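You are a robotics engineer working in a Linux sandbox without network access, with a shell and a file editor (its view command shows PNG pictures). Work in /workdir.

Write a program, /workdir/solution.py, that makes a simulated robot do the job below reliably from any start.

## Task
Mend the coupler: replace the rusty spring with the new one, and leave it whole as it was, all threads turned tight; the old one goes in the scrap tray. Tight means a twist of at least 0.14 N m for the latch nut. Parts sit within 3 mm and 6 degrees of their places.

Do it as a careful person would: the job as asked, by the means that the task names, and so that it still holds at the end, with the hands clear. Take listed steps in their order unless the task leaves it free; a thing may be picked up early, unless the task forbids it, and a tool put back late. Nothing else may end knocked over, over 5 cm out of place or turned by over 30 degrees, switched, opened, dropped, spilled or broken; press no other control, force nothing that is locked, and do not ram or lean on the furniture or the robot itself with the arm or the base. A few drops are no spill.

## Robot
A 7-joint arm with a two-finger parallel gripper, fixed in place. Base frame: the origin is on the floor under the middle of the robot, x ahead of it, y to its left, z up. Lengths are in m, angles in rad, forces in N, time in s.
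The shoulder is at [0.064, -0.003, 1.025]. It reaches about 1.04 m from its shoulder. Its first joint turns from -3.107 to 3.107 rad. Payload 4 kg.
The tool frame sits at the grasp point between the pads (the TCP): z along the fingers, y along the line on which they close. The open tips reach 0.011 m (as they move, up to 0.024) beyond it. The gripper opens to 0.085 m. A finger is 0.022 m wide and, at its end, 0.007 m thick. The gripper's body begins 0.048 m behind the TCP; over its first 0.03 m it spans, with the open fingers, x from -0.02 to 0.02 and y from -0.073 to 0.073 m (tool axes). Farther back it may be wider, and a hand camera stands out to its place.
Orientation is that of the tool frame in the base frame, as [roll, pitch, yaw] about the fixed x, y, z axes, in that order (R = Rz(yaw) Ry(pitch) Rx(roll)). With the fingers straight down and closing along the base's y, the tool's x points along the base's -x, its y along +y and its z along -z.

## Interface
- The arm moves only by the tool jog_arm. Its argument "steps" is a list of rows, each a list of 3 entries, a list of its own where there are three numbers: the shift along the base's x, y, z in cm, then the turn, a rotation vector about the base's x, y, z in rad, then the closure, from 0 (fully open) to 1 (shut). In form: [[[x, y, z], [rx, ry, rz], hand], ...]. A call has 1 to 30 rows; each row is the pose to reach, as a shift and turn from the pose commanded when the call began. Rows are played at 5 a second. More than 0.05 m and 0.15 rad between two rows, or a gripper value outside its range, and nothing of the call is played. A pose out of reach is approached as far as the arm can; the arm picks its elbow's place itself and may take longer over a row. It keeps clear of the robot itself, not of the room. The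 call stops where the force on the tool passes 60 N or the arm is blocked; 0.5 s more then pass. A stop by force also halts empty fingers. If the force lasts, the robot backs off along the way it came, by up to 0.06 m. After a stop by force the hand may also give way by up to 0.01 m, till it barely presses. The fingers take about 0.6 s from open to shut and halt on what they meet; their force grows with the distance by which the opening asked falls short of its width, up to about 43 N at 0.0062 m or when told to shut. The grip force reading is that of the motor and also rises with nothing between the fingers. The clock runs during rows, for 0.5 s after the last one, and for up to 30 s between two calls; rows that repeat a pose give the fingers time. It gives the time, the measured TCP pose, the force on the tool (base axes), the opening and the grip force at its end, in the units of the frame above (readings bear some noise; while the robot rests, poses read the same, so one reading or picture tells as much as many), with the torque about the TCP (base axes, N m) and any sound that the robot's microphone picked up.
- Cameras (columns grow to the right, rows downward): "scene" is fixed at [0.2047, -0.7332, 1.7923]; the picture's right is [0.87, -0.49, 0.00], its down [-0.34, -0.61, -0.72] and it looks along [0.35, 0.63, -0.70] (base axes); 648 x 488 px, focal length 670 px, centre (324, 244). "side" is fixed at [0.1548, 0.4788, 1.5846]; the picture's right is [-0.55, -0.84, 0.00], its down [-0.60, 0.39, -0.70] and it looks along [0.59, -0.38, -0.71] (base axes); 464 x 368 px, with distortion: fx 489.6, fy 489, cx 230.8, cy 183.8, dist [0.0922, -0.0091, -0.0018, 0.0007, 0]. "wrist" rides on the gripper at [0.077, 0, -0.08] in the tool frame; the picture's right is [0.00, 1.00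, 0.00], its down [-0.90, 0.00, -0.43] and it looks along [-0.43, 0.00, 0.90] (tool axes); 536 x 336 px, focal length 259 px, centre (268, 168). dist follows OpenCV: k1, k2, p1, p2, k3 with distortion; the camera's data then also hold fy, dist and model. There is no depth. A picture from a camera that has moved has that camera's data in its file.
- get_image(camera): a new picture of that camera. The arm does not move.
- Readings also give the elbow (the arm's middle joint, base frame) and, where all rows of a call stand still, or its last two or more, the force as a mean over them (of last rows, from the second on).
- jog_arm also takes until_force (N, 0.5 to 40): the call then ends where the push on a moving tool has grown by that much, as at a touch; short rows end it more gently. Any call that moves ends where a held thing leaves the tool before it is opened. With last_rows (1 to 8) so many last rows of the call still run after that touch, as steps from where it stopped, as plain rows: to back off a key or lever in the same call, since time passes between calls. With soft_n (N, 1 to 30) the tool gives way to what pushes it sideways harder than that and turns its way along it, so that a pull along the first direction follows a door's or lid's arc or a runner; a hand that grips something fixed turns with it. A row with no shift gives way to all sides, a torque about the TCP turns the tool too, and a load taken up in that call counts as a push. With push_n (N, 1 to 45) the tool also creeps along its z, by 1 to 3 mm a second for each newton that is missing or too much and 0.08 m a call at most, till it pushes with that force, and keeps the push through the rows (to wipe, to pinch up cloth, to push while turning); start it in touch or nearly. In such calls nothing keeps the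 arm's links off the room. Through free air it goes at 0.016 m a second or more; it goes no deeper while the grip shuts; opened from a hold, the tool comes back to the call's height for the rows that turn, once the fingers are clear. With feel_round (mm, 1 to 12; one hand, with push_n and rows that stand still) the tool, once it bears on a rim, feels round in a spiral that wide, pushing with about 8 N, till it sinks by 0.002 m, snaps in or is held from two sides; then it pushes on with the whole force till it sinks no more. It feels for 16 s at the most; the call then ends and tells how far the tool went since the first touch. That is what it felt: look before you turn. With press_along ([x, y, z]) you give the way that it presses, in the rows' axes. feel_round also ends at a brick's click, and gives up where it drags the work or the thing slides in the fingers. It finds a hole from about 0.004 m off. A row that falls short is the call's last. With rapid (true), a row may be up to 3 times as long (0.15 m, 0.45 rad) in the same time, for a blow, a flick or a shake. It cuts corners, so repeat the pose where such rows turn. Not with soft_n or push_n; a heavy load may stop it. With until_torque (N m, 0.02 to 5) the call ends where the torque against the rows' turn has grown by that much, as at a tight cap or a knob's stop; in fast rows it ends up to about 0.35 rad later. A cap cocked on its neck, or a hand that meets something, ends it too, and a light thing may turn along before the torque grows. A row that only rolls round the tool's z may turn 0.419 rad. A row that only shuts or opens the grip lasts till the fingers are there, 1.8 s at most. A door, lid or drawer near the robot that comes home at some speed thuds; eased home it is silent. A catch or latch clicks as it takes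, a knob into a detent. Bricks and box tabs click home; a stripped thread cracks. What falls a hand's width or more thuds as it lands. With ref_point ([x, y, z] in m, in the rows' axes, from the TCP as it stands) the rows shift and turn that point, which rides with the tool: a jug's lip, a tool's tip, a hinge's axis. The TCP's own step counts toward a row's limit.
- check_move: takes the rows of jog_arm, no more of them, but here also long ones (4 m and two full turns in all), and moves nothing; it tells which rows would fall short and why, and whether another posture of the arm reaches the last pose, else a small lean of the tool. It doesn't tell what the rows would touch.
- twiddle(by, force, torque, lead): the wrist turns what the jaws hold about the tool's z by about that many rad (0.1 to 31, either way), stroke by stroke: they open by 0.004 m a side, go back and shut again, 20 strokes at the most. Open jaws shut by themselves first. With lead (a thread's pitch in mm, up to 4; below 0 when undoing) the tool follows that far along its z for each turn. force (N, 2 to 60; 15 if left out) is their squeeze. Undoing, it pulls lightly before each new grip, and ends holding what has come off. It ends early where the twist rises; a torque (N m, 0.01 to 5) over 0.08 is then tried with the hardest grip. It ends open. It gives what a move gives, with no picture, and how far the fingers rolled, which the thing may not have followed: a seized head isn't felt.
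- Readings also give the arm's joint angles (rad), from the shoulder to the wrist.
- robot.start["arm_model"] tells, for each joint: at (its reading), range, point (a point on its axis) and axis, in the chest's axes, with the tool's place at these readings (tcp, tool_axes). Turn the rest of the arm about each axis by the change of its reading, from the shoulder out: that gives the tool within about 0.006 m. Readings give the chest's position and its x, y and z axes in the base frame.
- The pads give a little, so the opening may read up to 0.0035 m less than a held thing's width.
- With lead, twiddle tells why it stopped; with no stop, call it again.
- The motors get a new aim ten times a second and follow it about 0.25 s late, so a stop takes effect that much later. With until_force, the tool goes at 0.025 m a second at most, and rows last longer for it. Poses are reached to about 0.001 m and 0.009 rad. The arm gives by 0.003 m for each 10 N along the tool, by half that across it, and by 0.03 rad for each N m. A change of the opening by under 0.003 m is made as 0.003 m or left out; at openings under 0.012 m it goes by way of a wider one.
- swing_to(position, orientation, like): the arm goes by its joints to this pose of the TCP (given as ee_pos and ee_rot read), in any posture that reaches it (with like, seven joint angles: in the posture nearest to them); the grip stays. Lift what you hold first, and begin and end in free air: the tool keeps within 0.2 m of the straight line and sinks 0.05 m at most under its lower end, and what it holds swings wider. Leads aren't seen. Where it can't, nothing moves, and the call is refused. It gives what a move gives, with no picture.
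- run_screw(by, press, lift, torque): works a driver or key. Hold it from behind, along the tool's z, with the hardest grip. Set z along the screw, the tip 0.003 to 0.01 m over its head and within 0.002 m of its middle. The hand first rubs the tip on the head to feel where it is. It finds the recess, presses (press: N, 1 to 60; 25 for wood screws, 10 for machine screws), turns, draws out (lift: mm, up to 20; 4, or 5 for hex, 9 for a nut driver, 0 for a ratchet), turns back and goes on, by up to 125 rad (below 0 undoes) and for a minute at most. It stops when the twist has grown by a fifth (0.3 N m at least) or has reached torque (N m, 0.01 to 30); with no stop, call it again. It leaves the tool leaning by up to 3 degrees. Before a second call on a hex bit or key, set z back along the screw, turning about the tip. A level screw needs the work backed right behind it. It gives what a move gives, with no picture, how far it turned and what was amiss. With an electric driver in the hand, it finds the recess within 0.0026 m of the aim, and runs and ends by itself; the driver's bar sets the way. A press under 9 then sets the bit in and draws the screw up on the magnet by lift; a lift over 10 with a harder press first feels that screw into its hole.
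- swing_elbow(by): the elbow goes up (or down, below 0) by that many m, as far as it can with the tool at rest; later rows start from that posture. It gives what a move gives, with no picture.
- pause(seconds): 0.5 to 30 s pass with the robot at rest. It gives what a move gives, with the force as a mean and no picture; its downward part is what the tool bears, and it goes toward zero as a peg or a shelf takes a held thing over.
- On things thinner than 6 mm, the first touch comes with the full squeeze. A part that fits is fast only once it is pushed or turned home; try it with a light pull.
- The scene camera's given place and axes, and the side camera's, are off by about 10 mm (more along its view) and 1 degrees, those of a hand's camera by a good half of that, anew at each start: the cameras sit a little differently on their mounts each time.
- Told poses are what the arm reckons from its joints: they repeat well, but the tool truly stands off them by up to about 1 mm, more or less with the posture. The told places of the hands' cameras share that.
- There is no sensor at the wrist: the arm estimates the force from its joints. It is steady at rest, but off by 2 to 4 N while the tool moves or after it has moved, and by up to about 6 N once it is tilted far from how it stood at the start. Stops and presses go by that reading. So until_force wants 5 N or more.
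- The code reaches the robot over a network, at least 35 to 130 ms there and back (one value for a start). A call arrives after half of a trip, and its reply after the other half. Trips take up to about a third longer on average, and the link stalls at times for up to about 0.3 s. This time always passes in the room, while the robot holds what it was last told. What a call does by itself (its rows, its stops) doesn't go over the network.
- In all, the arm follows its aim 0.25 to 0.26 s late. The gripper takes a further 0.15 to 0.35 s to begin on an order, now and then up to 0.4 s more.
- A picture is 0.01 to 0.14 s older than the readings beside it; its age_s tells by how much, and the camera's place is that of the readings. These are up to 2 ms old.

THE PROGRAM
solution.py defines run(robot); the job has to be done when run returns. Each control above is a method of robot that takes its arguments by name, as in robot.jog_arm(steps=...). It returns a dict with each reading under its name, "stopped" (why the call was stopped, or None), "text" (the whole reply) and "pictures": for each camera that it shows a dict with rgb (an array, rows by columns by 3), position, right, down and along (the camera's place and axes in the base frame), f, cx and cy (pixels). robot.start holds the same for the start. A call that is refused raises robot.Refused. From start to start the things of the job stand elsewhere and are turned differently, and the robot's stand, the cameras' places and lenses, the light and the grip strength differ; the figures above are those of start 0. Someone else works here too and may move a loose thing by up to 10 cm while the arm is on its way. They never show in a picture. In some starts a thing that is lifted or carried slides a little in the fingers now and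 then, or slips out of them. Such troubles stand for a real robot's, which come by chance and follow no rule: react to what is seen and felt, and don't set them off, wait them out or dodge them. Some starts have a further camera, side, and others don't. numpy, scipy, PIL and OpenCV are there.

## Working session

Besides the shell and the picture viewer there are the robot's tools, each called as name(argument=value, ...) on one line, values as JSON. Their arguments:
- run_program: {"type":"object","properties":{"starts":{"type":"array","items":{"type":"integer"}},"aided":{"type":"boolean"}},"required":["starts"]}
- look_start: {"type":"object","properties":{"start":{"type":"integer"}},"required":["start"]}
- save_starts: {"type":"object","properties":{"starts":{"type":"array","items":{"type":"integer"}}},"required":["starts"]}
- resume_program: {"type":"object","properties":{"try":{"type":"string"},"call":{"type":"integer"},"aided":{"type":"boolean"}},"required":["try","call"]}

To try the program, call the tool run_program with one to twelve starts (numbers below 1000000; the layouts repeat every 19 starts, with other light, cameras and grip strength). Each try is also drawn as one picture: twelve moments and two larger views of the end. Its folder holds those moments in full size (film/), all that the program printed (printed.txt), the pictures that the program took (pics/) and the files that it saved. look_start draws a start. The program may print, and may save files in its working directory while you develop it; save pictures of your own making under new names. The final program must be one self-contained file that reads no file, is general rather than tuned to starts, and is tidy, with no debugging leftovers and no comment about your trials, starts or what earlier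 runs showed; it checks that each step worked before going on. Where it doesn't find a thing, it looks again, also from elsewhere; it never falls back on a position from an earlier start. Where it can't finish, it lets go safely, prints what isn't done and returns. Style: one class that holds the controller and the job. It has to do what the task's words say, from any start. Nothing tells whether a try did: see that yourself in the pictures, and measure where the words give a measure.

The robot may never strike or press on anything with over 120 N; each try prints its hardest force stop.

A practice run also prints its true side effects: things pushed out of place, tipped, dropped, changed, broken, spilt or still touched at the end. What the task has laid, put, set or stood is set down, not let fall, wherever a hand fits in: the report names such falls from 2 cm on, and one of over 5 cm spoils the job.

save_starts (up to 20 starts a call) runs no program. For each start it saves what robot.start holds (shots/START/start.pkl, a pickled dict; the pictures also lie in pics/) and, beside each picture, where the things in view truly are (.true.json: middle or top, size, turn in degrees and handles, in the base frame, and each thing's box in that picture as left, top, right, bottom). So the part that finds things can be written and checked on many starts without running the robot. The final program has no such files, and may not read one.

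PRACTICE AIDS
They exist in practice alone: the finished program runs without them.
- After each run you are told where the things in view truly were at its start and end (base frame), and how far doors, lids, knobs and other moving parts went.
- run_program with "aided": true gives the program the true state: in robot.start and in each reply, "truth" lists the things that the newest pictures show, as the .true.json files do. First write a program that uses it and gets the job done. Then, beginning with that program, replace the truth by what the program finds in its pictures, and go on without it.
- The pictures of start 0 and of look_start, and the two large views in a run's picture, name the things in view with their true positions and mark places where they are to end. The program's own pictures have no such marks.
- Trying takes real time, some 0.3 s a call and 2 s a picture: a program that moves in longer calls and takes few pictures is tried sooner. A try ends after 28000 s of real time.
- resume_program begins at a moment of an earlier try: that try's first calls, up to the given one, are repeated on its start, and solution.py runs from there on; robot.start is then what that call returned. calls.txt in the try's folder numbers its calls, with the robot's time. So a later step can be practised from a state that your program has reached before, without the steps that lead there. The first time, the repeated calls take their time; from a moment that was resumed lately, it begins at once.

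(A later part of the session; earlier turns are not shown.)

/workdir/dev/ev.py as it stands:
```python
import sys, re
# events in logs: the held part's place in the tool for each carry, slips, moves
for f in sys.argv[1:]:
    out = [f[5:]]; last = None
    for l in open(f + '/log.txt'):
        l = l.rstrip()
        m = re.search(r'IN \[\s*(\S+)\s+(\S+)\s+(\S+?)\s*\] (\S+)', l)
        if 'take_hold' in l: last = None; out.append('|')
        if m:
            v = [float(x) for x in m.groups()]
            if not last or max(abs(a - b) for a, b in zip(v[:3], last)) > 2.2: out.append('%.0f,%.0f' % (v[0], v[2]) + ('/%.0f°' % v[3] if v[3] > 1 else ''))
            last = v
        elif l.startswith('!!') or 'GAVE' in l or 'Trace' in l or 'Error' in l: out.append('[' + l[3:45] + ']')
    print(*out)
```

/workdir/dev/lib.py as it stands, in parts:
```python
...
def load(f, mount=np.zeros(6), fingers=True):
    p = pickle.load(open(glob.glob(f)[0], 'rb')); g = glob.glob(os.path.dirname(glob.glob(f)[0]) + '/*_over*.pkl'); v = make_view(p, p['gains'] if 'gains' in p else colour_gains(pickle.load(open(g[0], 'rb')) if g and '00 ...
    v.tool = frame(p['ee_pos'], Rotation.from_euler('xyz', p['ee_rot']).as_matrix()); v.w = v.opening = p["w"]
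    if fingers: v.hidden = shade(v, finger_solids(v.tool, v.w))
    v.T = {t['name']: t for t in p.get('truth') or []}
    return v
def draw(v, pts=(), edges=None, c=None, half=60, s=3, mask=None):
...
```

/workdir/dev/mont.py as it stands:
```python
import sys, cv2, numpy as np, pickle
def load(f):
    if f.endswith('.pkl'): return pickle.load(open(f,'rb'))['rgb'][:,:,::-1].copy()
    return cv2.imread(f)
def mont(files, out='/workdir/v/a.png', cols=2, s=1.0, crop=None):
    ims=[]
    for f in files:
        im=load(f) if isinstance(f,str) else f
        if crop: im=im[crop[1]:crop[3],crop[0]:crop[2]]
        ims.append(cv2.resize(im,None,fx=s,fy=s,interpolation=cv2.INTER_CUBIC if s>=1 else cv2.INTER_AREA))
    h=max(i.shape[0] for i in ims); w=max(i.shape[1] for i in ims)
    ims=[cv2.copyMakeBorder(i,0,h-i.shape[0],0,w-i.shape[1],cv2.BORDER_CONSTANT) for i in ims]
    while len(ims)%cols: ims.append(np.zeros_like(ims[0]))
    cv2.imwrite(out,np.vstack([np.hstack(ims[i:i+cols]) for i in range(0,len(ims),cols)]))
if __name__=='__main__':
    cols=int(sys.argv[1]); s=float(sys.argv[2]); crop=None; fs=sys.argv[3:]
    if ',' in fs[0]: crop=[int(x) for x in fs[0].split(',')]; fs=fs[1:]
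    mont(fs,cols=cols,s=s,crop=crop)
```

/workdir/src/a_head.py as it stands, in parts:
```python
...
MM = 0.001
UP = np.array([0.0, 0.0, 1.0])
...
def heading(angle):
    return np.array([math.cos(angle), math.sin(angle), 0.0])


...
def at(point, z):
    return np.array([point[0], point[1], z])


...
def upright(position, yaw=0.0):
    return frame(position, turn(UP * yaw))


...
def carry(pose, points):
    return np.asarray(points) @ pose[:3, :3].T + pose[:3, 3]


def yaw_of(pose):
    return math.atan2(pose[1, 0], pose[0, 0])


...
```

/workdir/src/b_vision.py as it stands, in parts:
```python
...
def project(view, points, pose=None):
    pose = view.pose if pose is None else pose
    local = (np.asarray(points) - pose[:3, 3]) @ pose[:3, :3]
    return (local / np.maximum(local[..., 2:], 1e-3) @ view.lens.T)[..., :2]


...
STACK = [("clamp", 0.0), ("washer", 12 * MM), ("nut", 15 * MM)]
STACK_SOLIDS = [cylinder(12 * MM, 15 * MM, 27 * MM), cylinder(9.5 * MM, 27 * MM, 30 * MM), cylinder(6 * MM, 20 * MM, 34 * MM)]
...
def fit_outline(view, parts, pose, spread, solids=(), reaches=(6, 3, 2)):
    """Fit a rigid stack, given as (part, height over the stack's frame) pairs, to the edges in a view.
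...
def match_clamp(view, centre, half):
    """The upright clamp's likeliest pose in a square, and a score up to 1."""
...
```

```bash
cd /workdir; for r in 38 3; do echo == $r; grep -v plug runs/013_start$r/log.txt | awk '/== assemble/,/== fasten/' | grep -E "put_on_stud|!!|close|springscore|settle|take_hold" | cut -c1-210; done
```

```text
== 38
      settle new spring [-226.1   22.2 -113. ] yaw -166.4
      pic 007_look_closely
      close new spring [ 0.3  1.5 -1.2]
 300.5 grip<take_hold [751.1 332.9 787.2] az -134 lean 12 F [-0.3, -2.0, 1.3] w 17.5 q 0.5 -0.6 1.2 -2.6  
 303.6 put_on_stud<put_on_stud [678.3 115.8 916.6] az -104 lean 12 F [-0.7, -1.1, 1.1] w 17.5 q 0.4 -0.5 1.3 -1.7   IN [ 1.2  0.4 26.9] 0
 304.4 put_on_stud<put_on_stud [678.5 115.8 913.7] az -104 lean 12 F [-0.4, -1.3, 0.8] w 17.5 q 0.4 -0.5 1.3 -1.7   IN [ 1.  -0.4 27. ] 0
 308.0 feel_down<put_on_stud [678.8 116.5 884.3] az -104 lean 12 F [-0.3, 3.7, 1.3] w 17.2 q 0.4 -0.5 1.2 -1.6   IN [ 0.8 -0.  26.7] 1
 311.9 feel_down<put_on_stud [678.3 116.7 833.3] az -104 lean 12 F [-1.1, 0.7, 2.3] w 17.2 q 0.3 -0.5 1.1 -1.6  stopped in row 16: the force on the tool changed b IN [ 1.   0.4 26.6] 0
      pic 008_put_on_stud
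      springscore 0.9048035517991568
      settle clamp [ 100.5 -127.9 -117. ] yaw -1.4
      pic 010_look_closely
      close clamp [ 1.   3.4 -0.7]
 324.5 grip<take_hold [532.8  57.5 763.2] az -103 lean 0 F [-1.3, -2.1, -0.7] w 38.0 q 0.4 -0.4 0.7 -1.6  
 327.3 put_on_stud<put_on_stud [680.1 121.4 895.4] az -103 lean 0 F [-1.0, -1.3, -0.7] w 38.0 q 0.5 -0.4 1.3 -1.8   IN [-5.7  0.4 17.4] 0
 328.1 put_on_stud<put_on_stud [679.6 121.4 892.9] az -103 lean 0 F [-0.3, -0.1, -0.5] w 38.0 q 0.5 -0.4 1.3 -1.8   IN [-5.8 -0.1 16.9] 0
 330.8 feel_down<put_on_stud [679.9 121.8 880. ] az -103 lean 0 F [0.0, 0.7, 2.7] w 38.0 q 0.5 -0.4 1.3 -1.8  stopped in row 11: the force on the tool changed b IN [-5.3  0.1 17. ] 0
 331.6 put_on_stud<put_on_stud [680.1 121.5 883.6] az -103 lean 0 F [0.5, 0.0, -1.1] w 38.0 q 0.5 -0.4 1.3 -1.8   IN [-5.6  0.4 16.6] 0
 332.4 put_on_stud<put_on_stud [681.5 119.9 883.6] az -104 lean 0 F [-0.2, -0.8, -0.1] w 38.0 q 0.5 -0.4 1.3 -1.8   IN [-5.3 -0.2 16.6] 0
 334.0 feel_down<put_on_stud [681.6 119.9 880. ] az -104 lean 0 F [-0.6, -0.7, 6.2] w 38.0 q 0.5 -0.4 1.3 -1.8   IN [-5.3 -0.1 17. ] 0
 335.2 feel_down<put_on_stud [681.4 119.9 880. ] az -104 lean 0 F [0.1, -0.6, 1.3] w 38.0 q 0.5 -0.4 1.3 -1.8  stopped in row 3: the force on the tool changed by IN [-5.4 -0.4 17. ] 0
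 336.6 feel_down<put_on_stud [681.4 119.9 880. ] az -104 lean 0 F [0.1, -0.8, 0.7] w 38.0 q 0.5 -0.4 1.3 -1.8  stopped in row 4: the force on the tool changed by IN [-5.4 -0.4 17. ] 0
!! the clamp stuck on the stud
      settle clamp [ 104.  -127.9 -117. ] yaw -1.4
      pic 012_look_closely
      close clamp [ 0.2 -0.5  0.6]
 357.0 grip<take_hold [531.4  49.1 764.3] az -104 lean 0 F [-0.4, -1.1, -0.3] w 38.0 q 0.4 -0.4 0.7 -1.5  
 359.9 put_on_stud<put_on_stud [679.4 121.5 896.4] az -104 lean 0 F [-0.5, -0.6, -0.9] w 38.0 q 0.5 -0.4 1.3 -1.8   IN [-9.8 -0.3 20.4] 5
 360.7 put_on_stud<put_on_stud [679.2 121.7 892.6] az -104 lean 0 F [0.2, -0.1, -0.3] w 38.0 q 0.5 -0.4 1.3 -1.8   IN [-9.5  0.4 20.6] 5
 364.3 feel_down<put_on_stud [679.7 121.6 863.4] az -104 lean 0 F [-0.5, -0.4, 0.7] w 38.0 q 0.5 -0.4 1.3 -1.8   IN [-9.7 -0.  20.4] 5
 366.1 feel_down<put_on_stud [680.  121.1 850.3] az -104 lean 0 F [-2.6, -2.2, 3.5] w 38.0 q 0.4 -0.4 1.2 -1.8  stopped in row 6: the force on the tool changed by IN [-10.1   0.4  20.3] 4
 367.4 feel_down<put_on_stud [680.3 121.2 849.9] az -104 lean 1 F [-1.7, -1.4, 2.3] w 38.0 q 0.4 -0.4 1.2 -1.8  stopped in row 4: the force on the tool changed by IN [-10.   -0.4  20. ] 4
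      settle clamp [  0.    0.  -31.7] yaw 0.1
      settle washer [  0.    0.  -20.1] yaw -0.0
== 3
      settle new spring [-222.6   63.2 -113. ] yaw -50.6
      pic 007_look_closely
      close new spring [0.2 0.2 0. ]
 310.0 grip<take_hold [598.1 324.9 787. ] az 140 lean 0 F [0.1, -1.3, 1.3] w 17.2 q -0.4 0.4 1.1 1.7  
 313.0 put_on_stud<put_on_stud [465.3 514.7 914.6] az 140 lean 0 F [0.3, -1.3, 1.3] w 17.2 q -0.4 0.3 1.4 1.4   IN [-1.  -0.1 25.6] 1
 313.8 put_on_stud<put_on_stud [465.5 514.6 913.1] az 140 lean 0 F [0.6, -1.5, 1.7] w 17.2 q -0.4 0.3 1.4 1.4   IN [-0.8 -0.2 26.1] 1
 317.4 feel_down<put_on_stud [466.  514.8 883.7] az 140 lean 0 F [-0.8, -0.7, 0.0] w 17.2 q -0.4 0.3 1.4 1.4   IN [-0.5 -0.6 25.7] 1
 321.1 feel_down<put_on_stud [465.8 514.8 832.8] az 140 lean 0 F [0.0, -1.0, 1.9] w 17.2 q -0.4 0.3 1.3 1.4  stopped in row 16: the force on the tool changed b IN [-0.6 -0.5 25.8] 0
      pic 008_put_on_stud
      springscore 0.5617051722098171
      settle clamp [ 299.1  109.7 -117. ] yaw -65.6
      pic 010_look_closely
      close clamp [-1.3 -2.4  1.4]
 336.4 grip<take_hold [165.7 615.2 765.8] az 73 lean 0 F [-0.2, -2.3, 0.5] w 38.0 q -0.1 0.1 1.0 -0.2  
 340.2 put_on_stud<put_on_stud [466.6 513.5 897.2] az 140 lean 0 F [-1.1, -1.0, -0.6] w 38.0 q -0.4 0.3 1.4 1.4   IN [-7.1 -0.  19.2] 0
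 340.9 put_on_stud<put_on_stud [466.6 514.  893.4] az 141 lean 0 F [0.0, -1.9, -0.7] w 38.0 q -0.4 0.3 1.4 1.4   IN [-7.4 -0.5 19.4] 0
 343.6 feel_down<put_on_stud [466.6 514.2 882.9] az 141 lean 0 F [-0.9, -1.5, 1.4] w 38.0 q -0.4 0.3 1.4 1.4  stopped in row 10: the force on the tool changed b IN [-6.9  0.1 19.9] 0
 344.4 put_on_stud<put_on_stud [466.5 514.  886.3] az 141 lean 0 F [-0.8, -1.9, -0.8] w 38.0 q -0.4 0.3 1.4 1.4   IN [-6.9  0.3 19.3] 0
 345.1 put_on_stud<put_on_stud [464.6 513.6 886.6] az 141 lean 0 F [-0.8, -2.0, -0.5] w 38.0 q -0.4 0.3 1.4 1.4   IN [-7.2 -0.2 19.6] 0
 346.7 feel_down<put_on_stud [464.3 513.8 882.7] az 141 lean 0 F [-1.2, -3.4, 5.5] w 38.0 q -0.4 0.3 1.4 1.4   IN [-7.5 -0.2 19.7] 0
 347.8 feel_down<put_on_stud [464.5 513.8 882.8] az 141 lean 0 F [-0.3, -1.7, 1.0] w 38.0 q -0.4 0.3 1.4 1.4  stopped in row 3: the force on the tool changed by IN [-7.4 -0.3 19.8] 0
 349.1 feel_down<put_on_stud [464.6 513.9 882.8] az 141 lean 0 F [-0.8, -1.5, 1.6] w 38.0 q -0.4 0.3 1.4 1.4  stopped in row 4: the force on the tool changed by IN [-7.4 -0.4 19.8] 0
!! the clamp stuck on the stud
      settle clamp [ 300.2  107.  -117. ] yaw -65.6
      pic 012_look_closely
      close clamp [-0.6  1.   1.6]
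 379.3 grip<take_hold [167.1 620.8 766. ] az 73 lean 0 F [0.6, -1.1, 0.9] w 38.0 q -0.1 0.1 1.0 -0.2  
 382.9 put_on_stud<put_on_stud [466.8 513.9 897.3] az 140 lean 0 F [-0.8, -1.5, -0.8] w 38.0 q -0.4 0.3 1.4 1.4   IN [-10.   -0.7  20.3] 0
 383.6 put_on_stud<put_on_stud [466.5 514.3 894.4] az 141 lean 0 F [-0.7, -1.2, 0.1] w 38.0 q -0.4 0.3 1.4 1.4   IN [-9.9 -0.1 20.4] 0
 387.2 feel_down<put_on_stud [466.4 514.9 865.5] az 141 lean 0 F [0.5, -1.3, 0.1] w 38.0 q -0.4 0.4 1.3 1.4   IN [-10.3  -0.5  19.4] 0
 389.2 feel_down<put_on_stud [466.9 514.5 850. ] az 141 lean 0 F [-0.2, -1.6, 2.3] w 38.0 q -0.4 0.4 1.3 1.4  stopped in row 7: the force on the tool changed by IN [-9.7 -0.6 19.9] 0
      settle clamp [ -0.    0.  -32.6] yaw 0.5
      settle washer [ -0.    0.  -20.9] yaw 0.0
```

```bash
cd /workdir && grep -v plug runs/013_start2/log.txt | head -24 | cut -c1-200; echo; grep -v plug runs/013_start44/log.txt | awk '/== remove_clamp/,0' | head -40 | cut -c1-230; python3 dev/mont.py 3 1 runs/013_start2/00[0-5]*.pkl
```

```text
   0.0 __init__ [ 189.4  324.7 1136.6] az -180 lean 0 F [0.1, -0.1, 0.0] w 85.1 q -0.0 0.0 1.6 2.0  
== find_coupler
   5.2 overview<find_coupler [ 576.7  251.8 1092. ] az 32 lean 24 F [0.1, 1.5, 0.9] w 85.1 q 0.5 -0.2 1.0 0.3  
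   6.2 overview<find_coupler [ 593.4  248.3 1089.6] az 25 lean 25 F [-0.6, -0.1, 0.1] w 85.1 q 0.5 -0.3 1.0 0.2  
      pic 000_overview
   8.2 overview<find_coupler [ 490.5  184.1 1089.7] az 23 lean 25 F [0.4, -0.6, -0.7] w 85.1 q 0.5 -0.1 0.9 0.1  
      pic 001_overview
  11.3 measure_stud<find_coupler [637.9 247.  949.9] az 82 lean 0 F [0.4, 0.6, 0.4] w 85.1 q 0.3 -0.2 1.5 1.1  
      pic 002_measure_stud
  13.3 measure_stud<find_coupler [641.5 248.2 884.5] az 82 lean 0 F [1.6, 0.6, -1.0] w 85.1 q 0.3 -0.3 1.3 1.2  
      pic 003_measure_stud
!! the latch was not seen from close by
  14.2 rise<let_go [642.4 247.4 897.9] az 81 lean 0 F [-0.3, -0.3, -0.3] w 85.1 q 0.3 -0.2 1.3 1.2  
  16.0 rise<find_coupler [ 641.4  247.8 1101. ] az 82 lean 5 F [1.3, 0.4, -0.5] w 85.1 q 0.3 -0.2 1.8 1.1  
  19.0 overview<find_coupler [ 593.7  248.  1089.6] az 25 lean 25 F [1.1, 1.6, -0.8] w 85.1 q 0.5 -0.3 1.0 0.2  
      pic 004_overview
  20.9 overview<find_coupler [ 487.1  182.3 1089.9] az 24 lean 25 F [-1.0, -0.7, -0.7] w 85.1 q 0.5 -0.1 0.9 0.1  
      pic 005_overview
  24.0 measure_stud<find_coupler [634.7 244.6 949.3] az 81 lean 0 F [1.4, 0.0, -0.1] w 85.1 q 0.3 -0.2 1.4 1.1  
      pic 006_measure_stud
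  25.9 measure_stud<find_coupler [641.7 248.2 884.3] az 82 lean 0 F [0.0, 1.3, -0.2] w 85.1 q 0.3 -0.3 1.3 1.2  
      pic 007_measure_stud
!! the latch was not seen from close by
  26.9 rise<let_go [642.  248.3 898.2] az 82 lean 0 F [-0.7, 0.2, -1.1] w 85.1 q 0.3 -0.3 1.3 1.2  

== remove_clamp
 248.6 grip<take_from_stud [ 723.9 -193.1  896.8] az 74 lean 0 F [-0.7, 0.7, 0.6] w 50.0 q -0.3 0.3 1.6 1.5  
 250.5 pick<take_from_stud [ 624.4 -105.3  873.1] az 74 lean 0 F [0.3, 0.3, 0.3] w 50.0 q -0.3 0.3 1.1 1.3  
 252.2 pick<take_from_stud [ 624.2 -105.4  847.3] az 73 lean 0 F [-0.1, 0.1, 1.4] w 50.0 q -0.3 0.3 1.1 1.3  
 253.9 grip<take_hold [ 624.4 -104.7  847.4] az 73 lean 0 F [-0.9, -0.4, -0.1] w 38.1 q -0.3 0.3 1.1 1.3  
      moved latch washer [0.624, -0.105, 0.838] -> [0.625, -0.106, 0.887] 73.0 0
 255.8 lift_off<take_from_stud [ 624.6 -104.9  896.9] az 73 lean 0 F [1.3, 1.5, -1.5] w 38.1 q -0.3 0.3 1.2 1.3   IN [-10.5   0.5  17.9] 0
      moved latch washer [0.625, -0.106, 0.887] -> [0.695, -0.095, 0.748] 147.0 153
 259.7 set_down<put_aside [ 677.  -103.1  896.6] az 44 lean 0 F [-0.4, -0.1, 0.0] w 0.0 q -0.2 0.2 1.3 0.8  stopped in row 5: the held thing left the tool; th IN [-33.7 -15.3  62.6] 57
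!! the clamp slipped out of the fingers
 260.8 grip<let_go [ 676.9 -103.2  896.6] az 44 lean 0 F [0.5, 1.2, 0.0] w 11.9 q -0.2 0.2 1.3 0.8  
 262.4 locate<trace [ 670.6 -122.3  896.9] az 73 lean 0 F [0.6, 1.3, 1.5] w 11.9 q -0.3 0.3 1.3 1.3  
      pic 004_locate
      sight clamp 0.43 [-46.8 -14.3 -61. ] up1 0.43 [-46.4 -14.3 -61. ] up1 true (array([ -4.7, -19.7, -22.6]), 57)
 264.2 grip<locate [ 670.7 -122.3  896.8] az 73 lean 0 F [0.6, 1.3, 1.7] w 85.1 q -0.3 0.3 1.3 1.3  
 265.3 locate<trace [635.5 -66.4 896.4] az 74 lean 0 F [0.0, 0.1, -0.5] w 85.1 q -0.3 0.2 1.2 1.2  
      pic 005_locate
      sight clamp 0.46 [-14.  -46.3 -52. ] up1 0.45 [-18.8 -48.1 -61. ] up1 0.45 [-18.6 -48.2 -61. ] up1 true (array([ -4.7, -19.7, -22.6]), 57)
 267.1 locate<trace [ 604.8 -172.7  896.6] az 74 lean 0 F [0.0, 1.6, 0.3] w 85.1 q -0.3 0.2 1.2 1.4  
      pic 006_locate
      sight clamp 0.45 [  2.1 -39.8 -52. ] up1 0.45 [ -6.4 -20.7 -61. ] up1 0.45 [ -6.8 -20.9 -61. ] up1 true (array([ -4.7, -19.7, -22.6]), 57)
 268.9 locate<trace [ 573.7 -277.5  896.6] az 74 lean 0 F [0.4, 1.1, 0.1] w 85.1 q -0.3 0.3 1.2 1.6  
      pic 007_locate
      sight clamp 0.55 [-439.2 -112.3 -111. ] up1 0.47 [-434.6  -78.1 -111. ] up1 0.45 [-439.   -60.3 -111. ] up1 true (array([ -4.7, -19.7, -22.6]), 57)
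 272.3 locate<trace [ 604.1 -576.5  896.9] az 74 lean 17 F [0.4, 0.6, 0.4] w 85.1 q -0.3 0.3 1.3 2.0  
      pic 008_locate
      sight clamp 0.55 [-427.2 -118.3 -111. ] up1 0.55 [-427.2 -118.4 -111. ] up1 0.55 [-426.9 -117.8 -111. ] up1 true (array([ -4.7, -19.7, -22.6]), 57)
      settle clamp [-427.2 -118.3 -117. ] yaw 16.3
== scrap_old_spring
 274.4 grip<take_from_stud [ 604.  -576.5  896.9] az 74 lean 17 F [0.2, 0.7, 0.6] w 30.1 q -0.3 0.3 1.3 2.0  
 278.4 pick<take_from_stud [ 630.2 -103.9  865.7] az 74 lean 1 F [6.7, 0.0, 11.8] w 34.3 q -0.3 0.2 1.1 1.3  
      moved ball clamp [0.643, -0.114, 0.834] -> [0.648, -0.107, 0.81] 71.0 112
 279.6 pick<take_from_stud [ 631.  -104.   862.4] az 74 lean 1 F [-0.3, -0.4, 0.7] w 30.8 q -0.3 0.2 1.1 1.3  stopped in row 3: the force on the tool changed by
 281.6 pick<take_from_stud [ 629.8 -104.8  853.2] az 74 lean 1 F [-0.9, 1.1, 2.2] w 28.7 q -0.3 0.2 1.1 1.3  stopped in row 7: the force on the tool changed by
!! the fingers met something on the way to the old spring
 283.5 grip<let_go [ 628.4 -105.3  853.1] az 74 lean 1 F [0.6, 0.8, 1.4] w 40.9 q -0.3 0.2 1.1 1.3  
 284.5 rise<let_go [ 628.5 -104.8  896.2] az 74 lean 1 F [-0.8, 0.8, -0.2] w 40.9 q -0.3 0.2 1.2 1.3  
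 285.4 trace<scrap_old_spring [ 623.8 -105.4  896.1] az 74 lean 0 F [1.3, 0.4, 0.5] w 40.9 q -0.3 0.2 1.2 1.3  
 286.6 grip<trace [ 623.8 -105.4  896.2] az 74 lean 0 F [1.2, 0.5, 0.4] w 59.8 q -0.3 0.2 1.2 1.3  
      pic 009_trace
```

View /workdir/v/a.png

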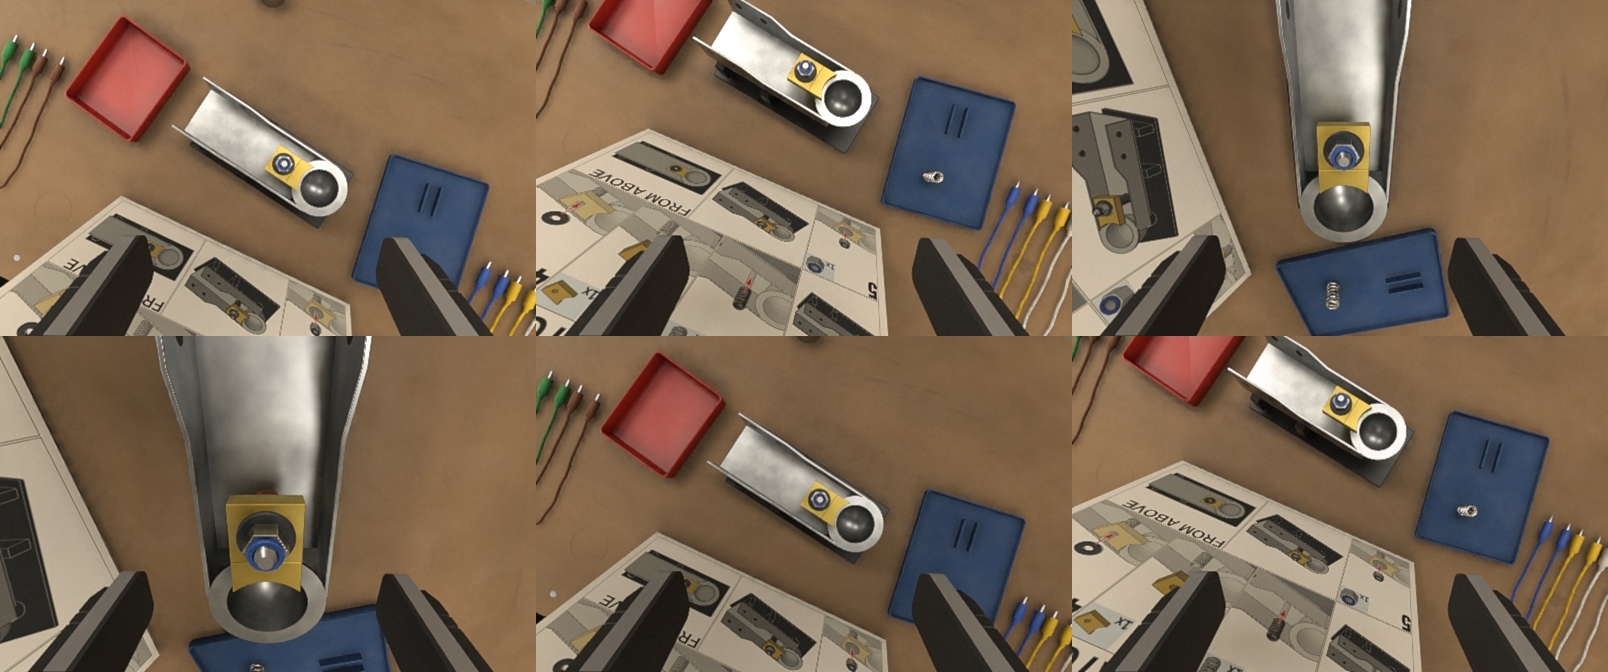

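```bash
cd /workdir && python3 dev/ev.py runs/013_start*; cat > dev/t22.py <<'EOF'
exec(open('/workdir/dev/lib.py').read())
ims=[]
for n in (2,3,6,7):
    v=load(f'runs/013_start2/{n:03d}*.pkl'); T=v.T['ball clamp']; c=np.array(T['centre']); print(v.raw['mount']*1000)
    g=at(v.T['latch nut']['centre'],.824)
    pose,score=match_clamp(v,g,.05); p2,share,edges=fit_outline(v, STACK, pose, [5 * MM, 5 * MM, 5 * MM, 0.02, 0.02, 0.15], STACK_SOLIDS)
    print(n,score,share,(pose[:3,3]-g)*1000,(p2[:3,3]-g)*1000,np.degrees(yaw_of(p2)))
    ims.append(draw(v,project(v,carry(p2,edges.points)),edges,half=70,s=2.8))
for r,n in ((38,10),(38,12),(3,10),(3,12)):
    v=load(f'runs/013_start{r}/{n:03d}*.pkl'); T=v.T['ball clamp']; c=np.array(T['centre']); tp=upright(c+heading(np.radians(T['yaw']))*.0095-UP*.006,np.radians(T['yaw']))
    pose,score=match_clamp(v,at(c,v.raw['bench_z']),.068); p2,share,edges=fit_outline(v,[('clamp',0)],pose,[3 * MM, 3 * MM, 0.2 * MM, 0.005, 0.005, 0.1])
    p3,share3,_=fit_outline(v,[('clamp',0),('washer',.012)],pose,[3 * MM, 3 * MM, 0.2 * MM, 0.005, 0.005, 0.1])
    print(r,n,'%.2f %.2f %.2f'%(score,share,share3),*[carry(np.linalg.inv(tp),p[:3,3])*1000 for p in (pose,p2,p3)],carry(np.linalg.inv(tp),v.T['latch washer']['centre'])*1000)
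    ims.append(draw(v,project(v,carry(p2,edges.points)),edges,half=70,s=2.8))
mont(ims,cols=4)
EOF
python3 dev/t22.py
```

```text
013_start2 [the latch was not seen from close by] [the latch was not seen from close by] [the latch was not seen from close by] [the latch was not seen from close by] [the latch was not seen from close by] [the latch was not seen from close by] [the latch was not seen from close by] [the latch was not seen from close by] [the latch was not seen from close by]
013_start3 | 1,11 | -10,18 | -0,25 | -1,26 | -7,19 [the clamp stuck on the stud] | -10,20 | -0,18
013_start38 | -0,9 | -9,18 | -0,25 | 1,27 | -6,17 [the clamp stuck on the stud] | -10,20/5° | 1,18
013_start44 | -1,10 | -10,18 -34,63/57° [the clamp slipped out of the fingers] [the fingers met something on the way to th] [the fingers met something on the way to th] [the fingers met something on the way to th] [the fingers met something on the way to th] [the fingers met something on the way to th] [the fingers met something on the way to th] [the fingers met something on the way to th] [the fingers met something on the way to th] [the fingers met something on the way to th]
[0. 0. 0. 0. 0. 0.]
2 0.6824366450309753 0.9469026548672567 [-1.5 -3.   0. ] [-0.05  5.25 17.1 ] 81.62073990030608
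[ 1.33  5.56  2.49  3.33 -3.05 -1.5 ]
3 0.46067842841148376 0.3411764705882353 [ -9. -24.   0.] [-11.82 -36.56 -10.65] 172.8225498610554
[ 1.33  5.56  2.49  3.33 -3.05 -1.5 ]
6 0.6915678977966309 0.8839285714285714 [-1.5 -7.5  0. ] [-0.26 -1.31 15.81] 81.90784094032176
[ 1.36  6.24  2.48 11.72 -3.42 -1.65]
7 0.4561876356601715 0.3218390804597701 [ -9. -24.   0.] [-11.78 -35.69 -11.  ] 172.97530141925228
38 10 0.82 0.72 0.84 [-1.85  0.23 -1.1 ] [-3.51  0.18 -0.64] [0.45 0.04 0.73] [-0.28  0.08 13.  ]
38 12 0.82 0.74 0.88 [-1.85  0.23 -1.1 ] [-3.59  0.21 -0.63] [ 0.16 -0.02  0.33] [-0.28  0.08 13.  ]
3 10 0.83 0.76 0.84 [-0.45  1.2  -0.1 ] [-2.74  0.58  1.33] [0.72 0.58 1.5 ] [-0.02 -0.24 13.  ]
3 12 0.84 0.87 0.92 [-0.45  1.2  -0.1 ] [0.68 0.88 1.5 ] [0.86 0.9  1.35] [ 0.94  0.05 13.  ]
```

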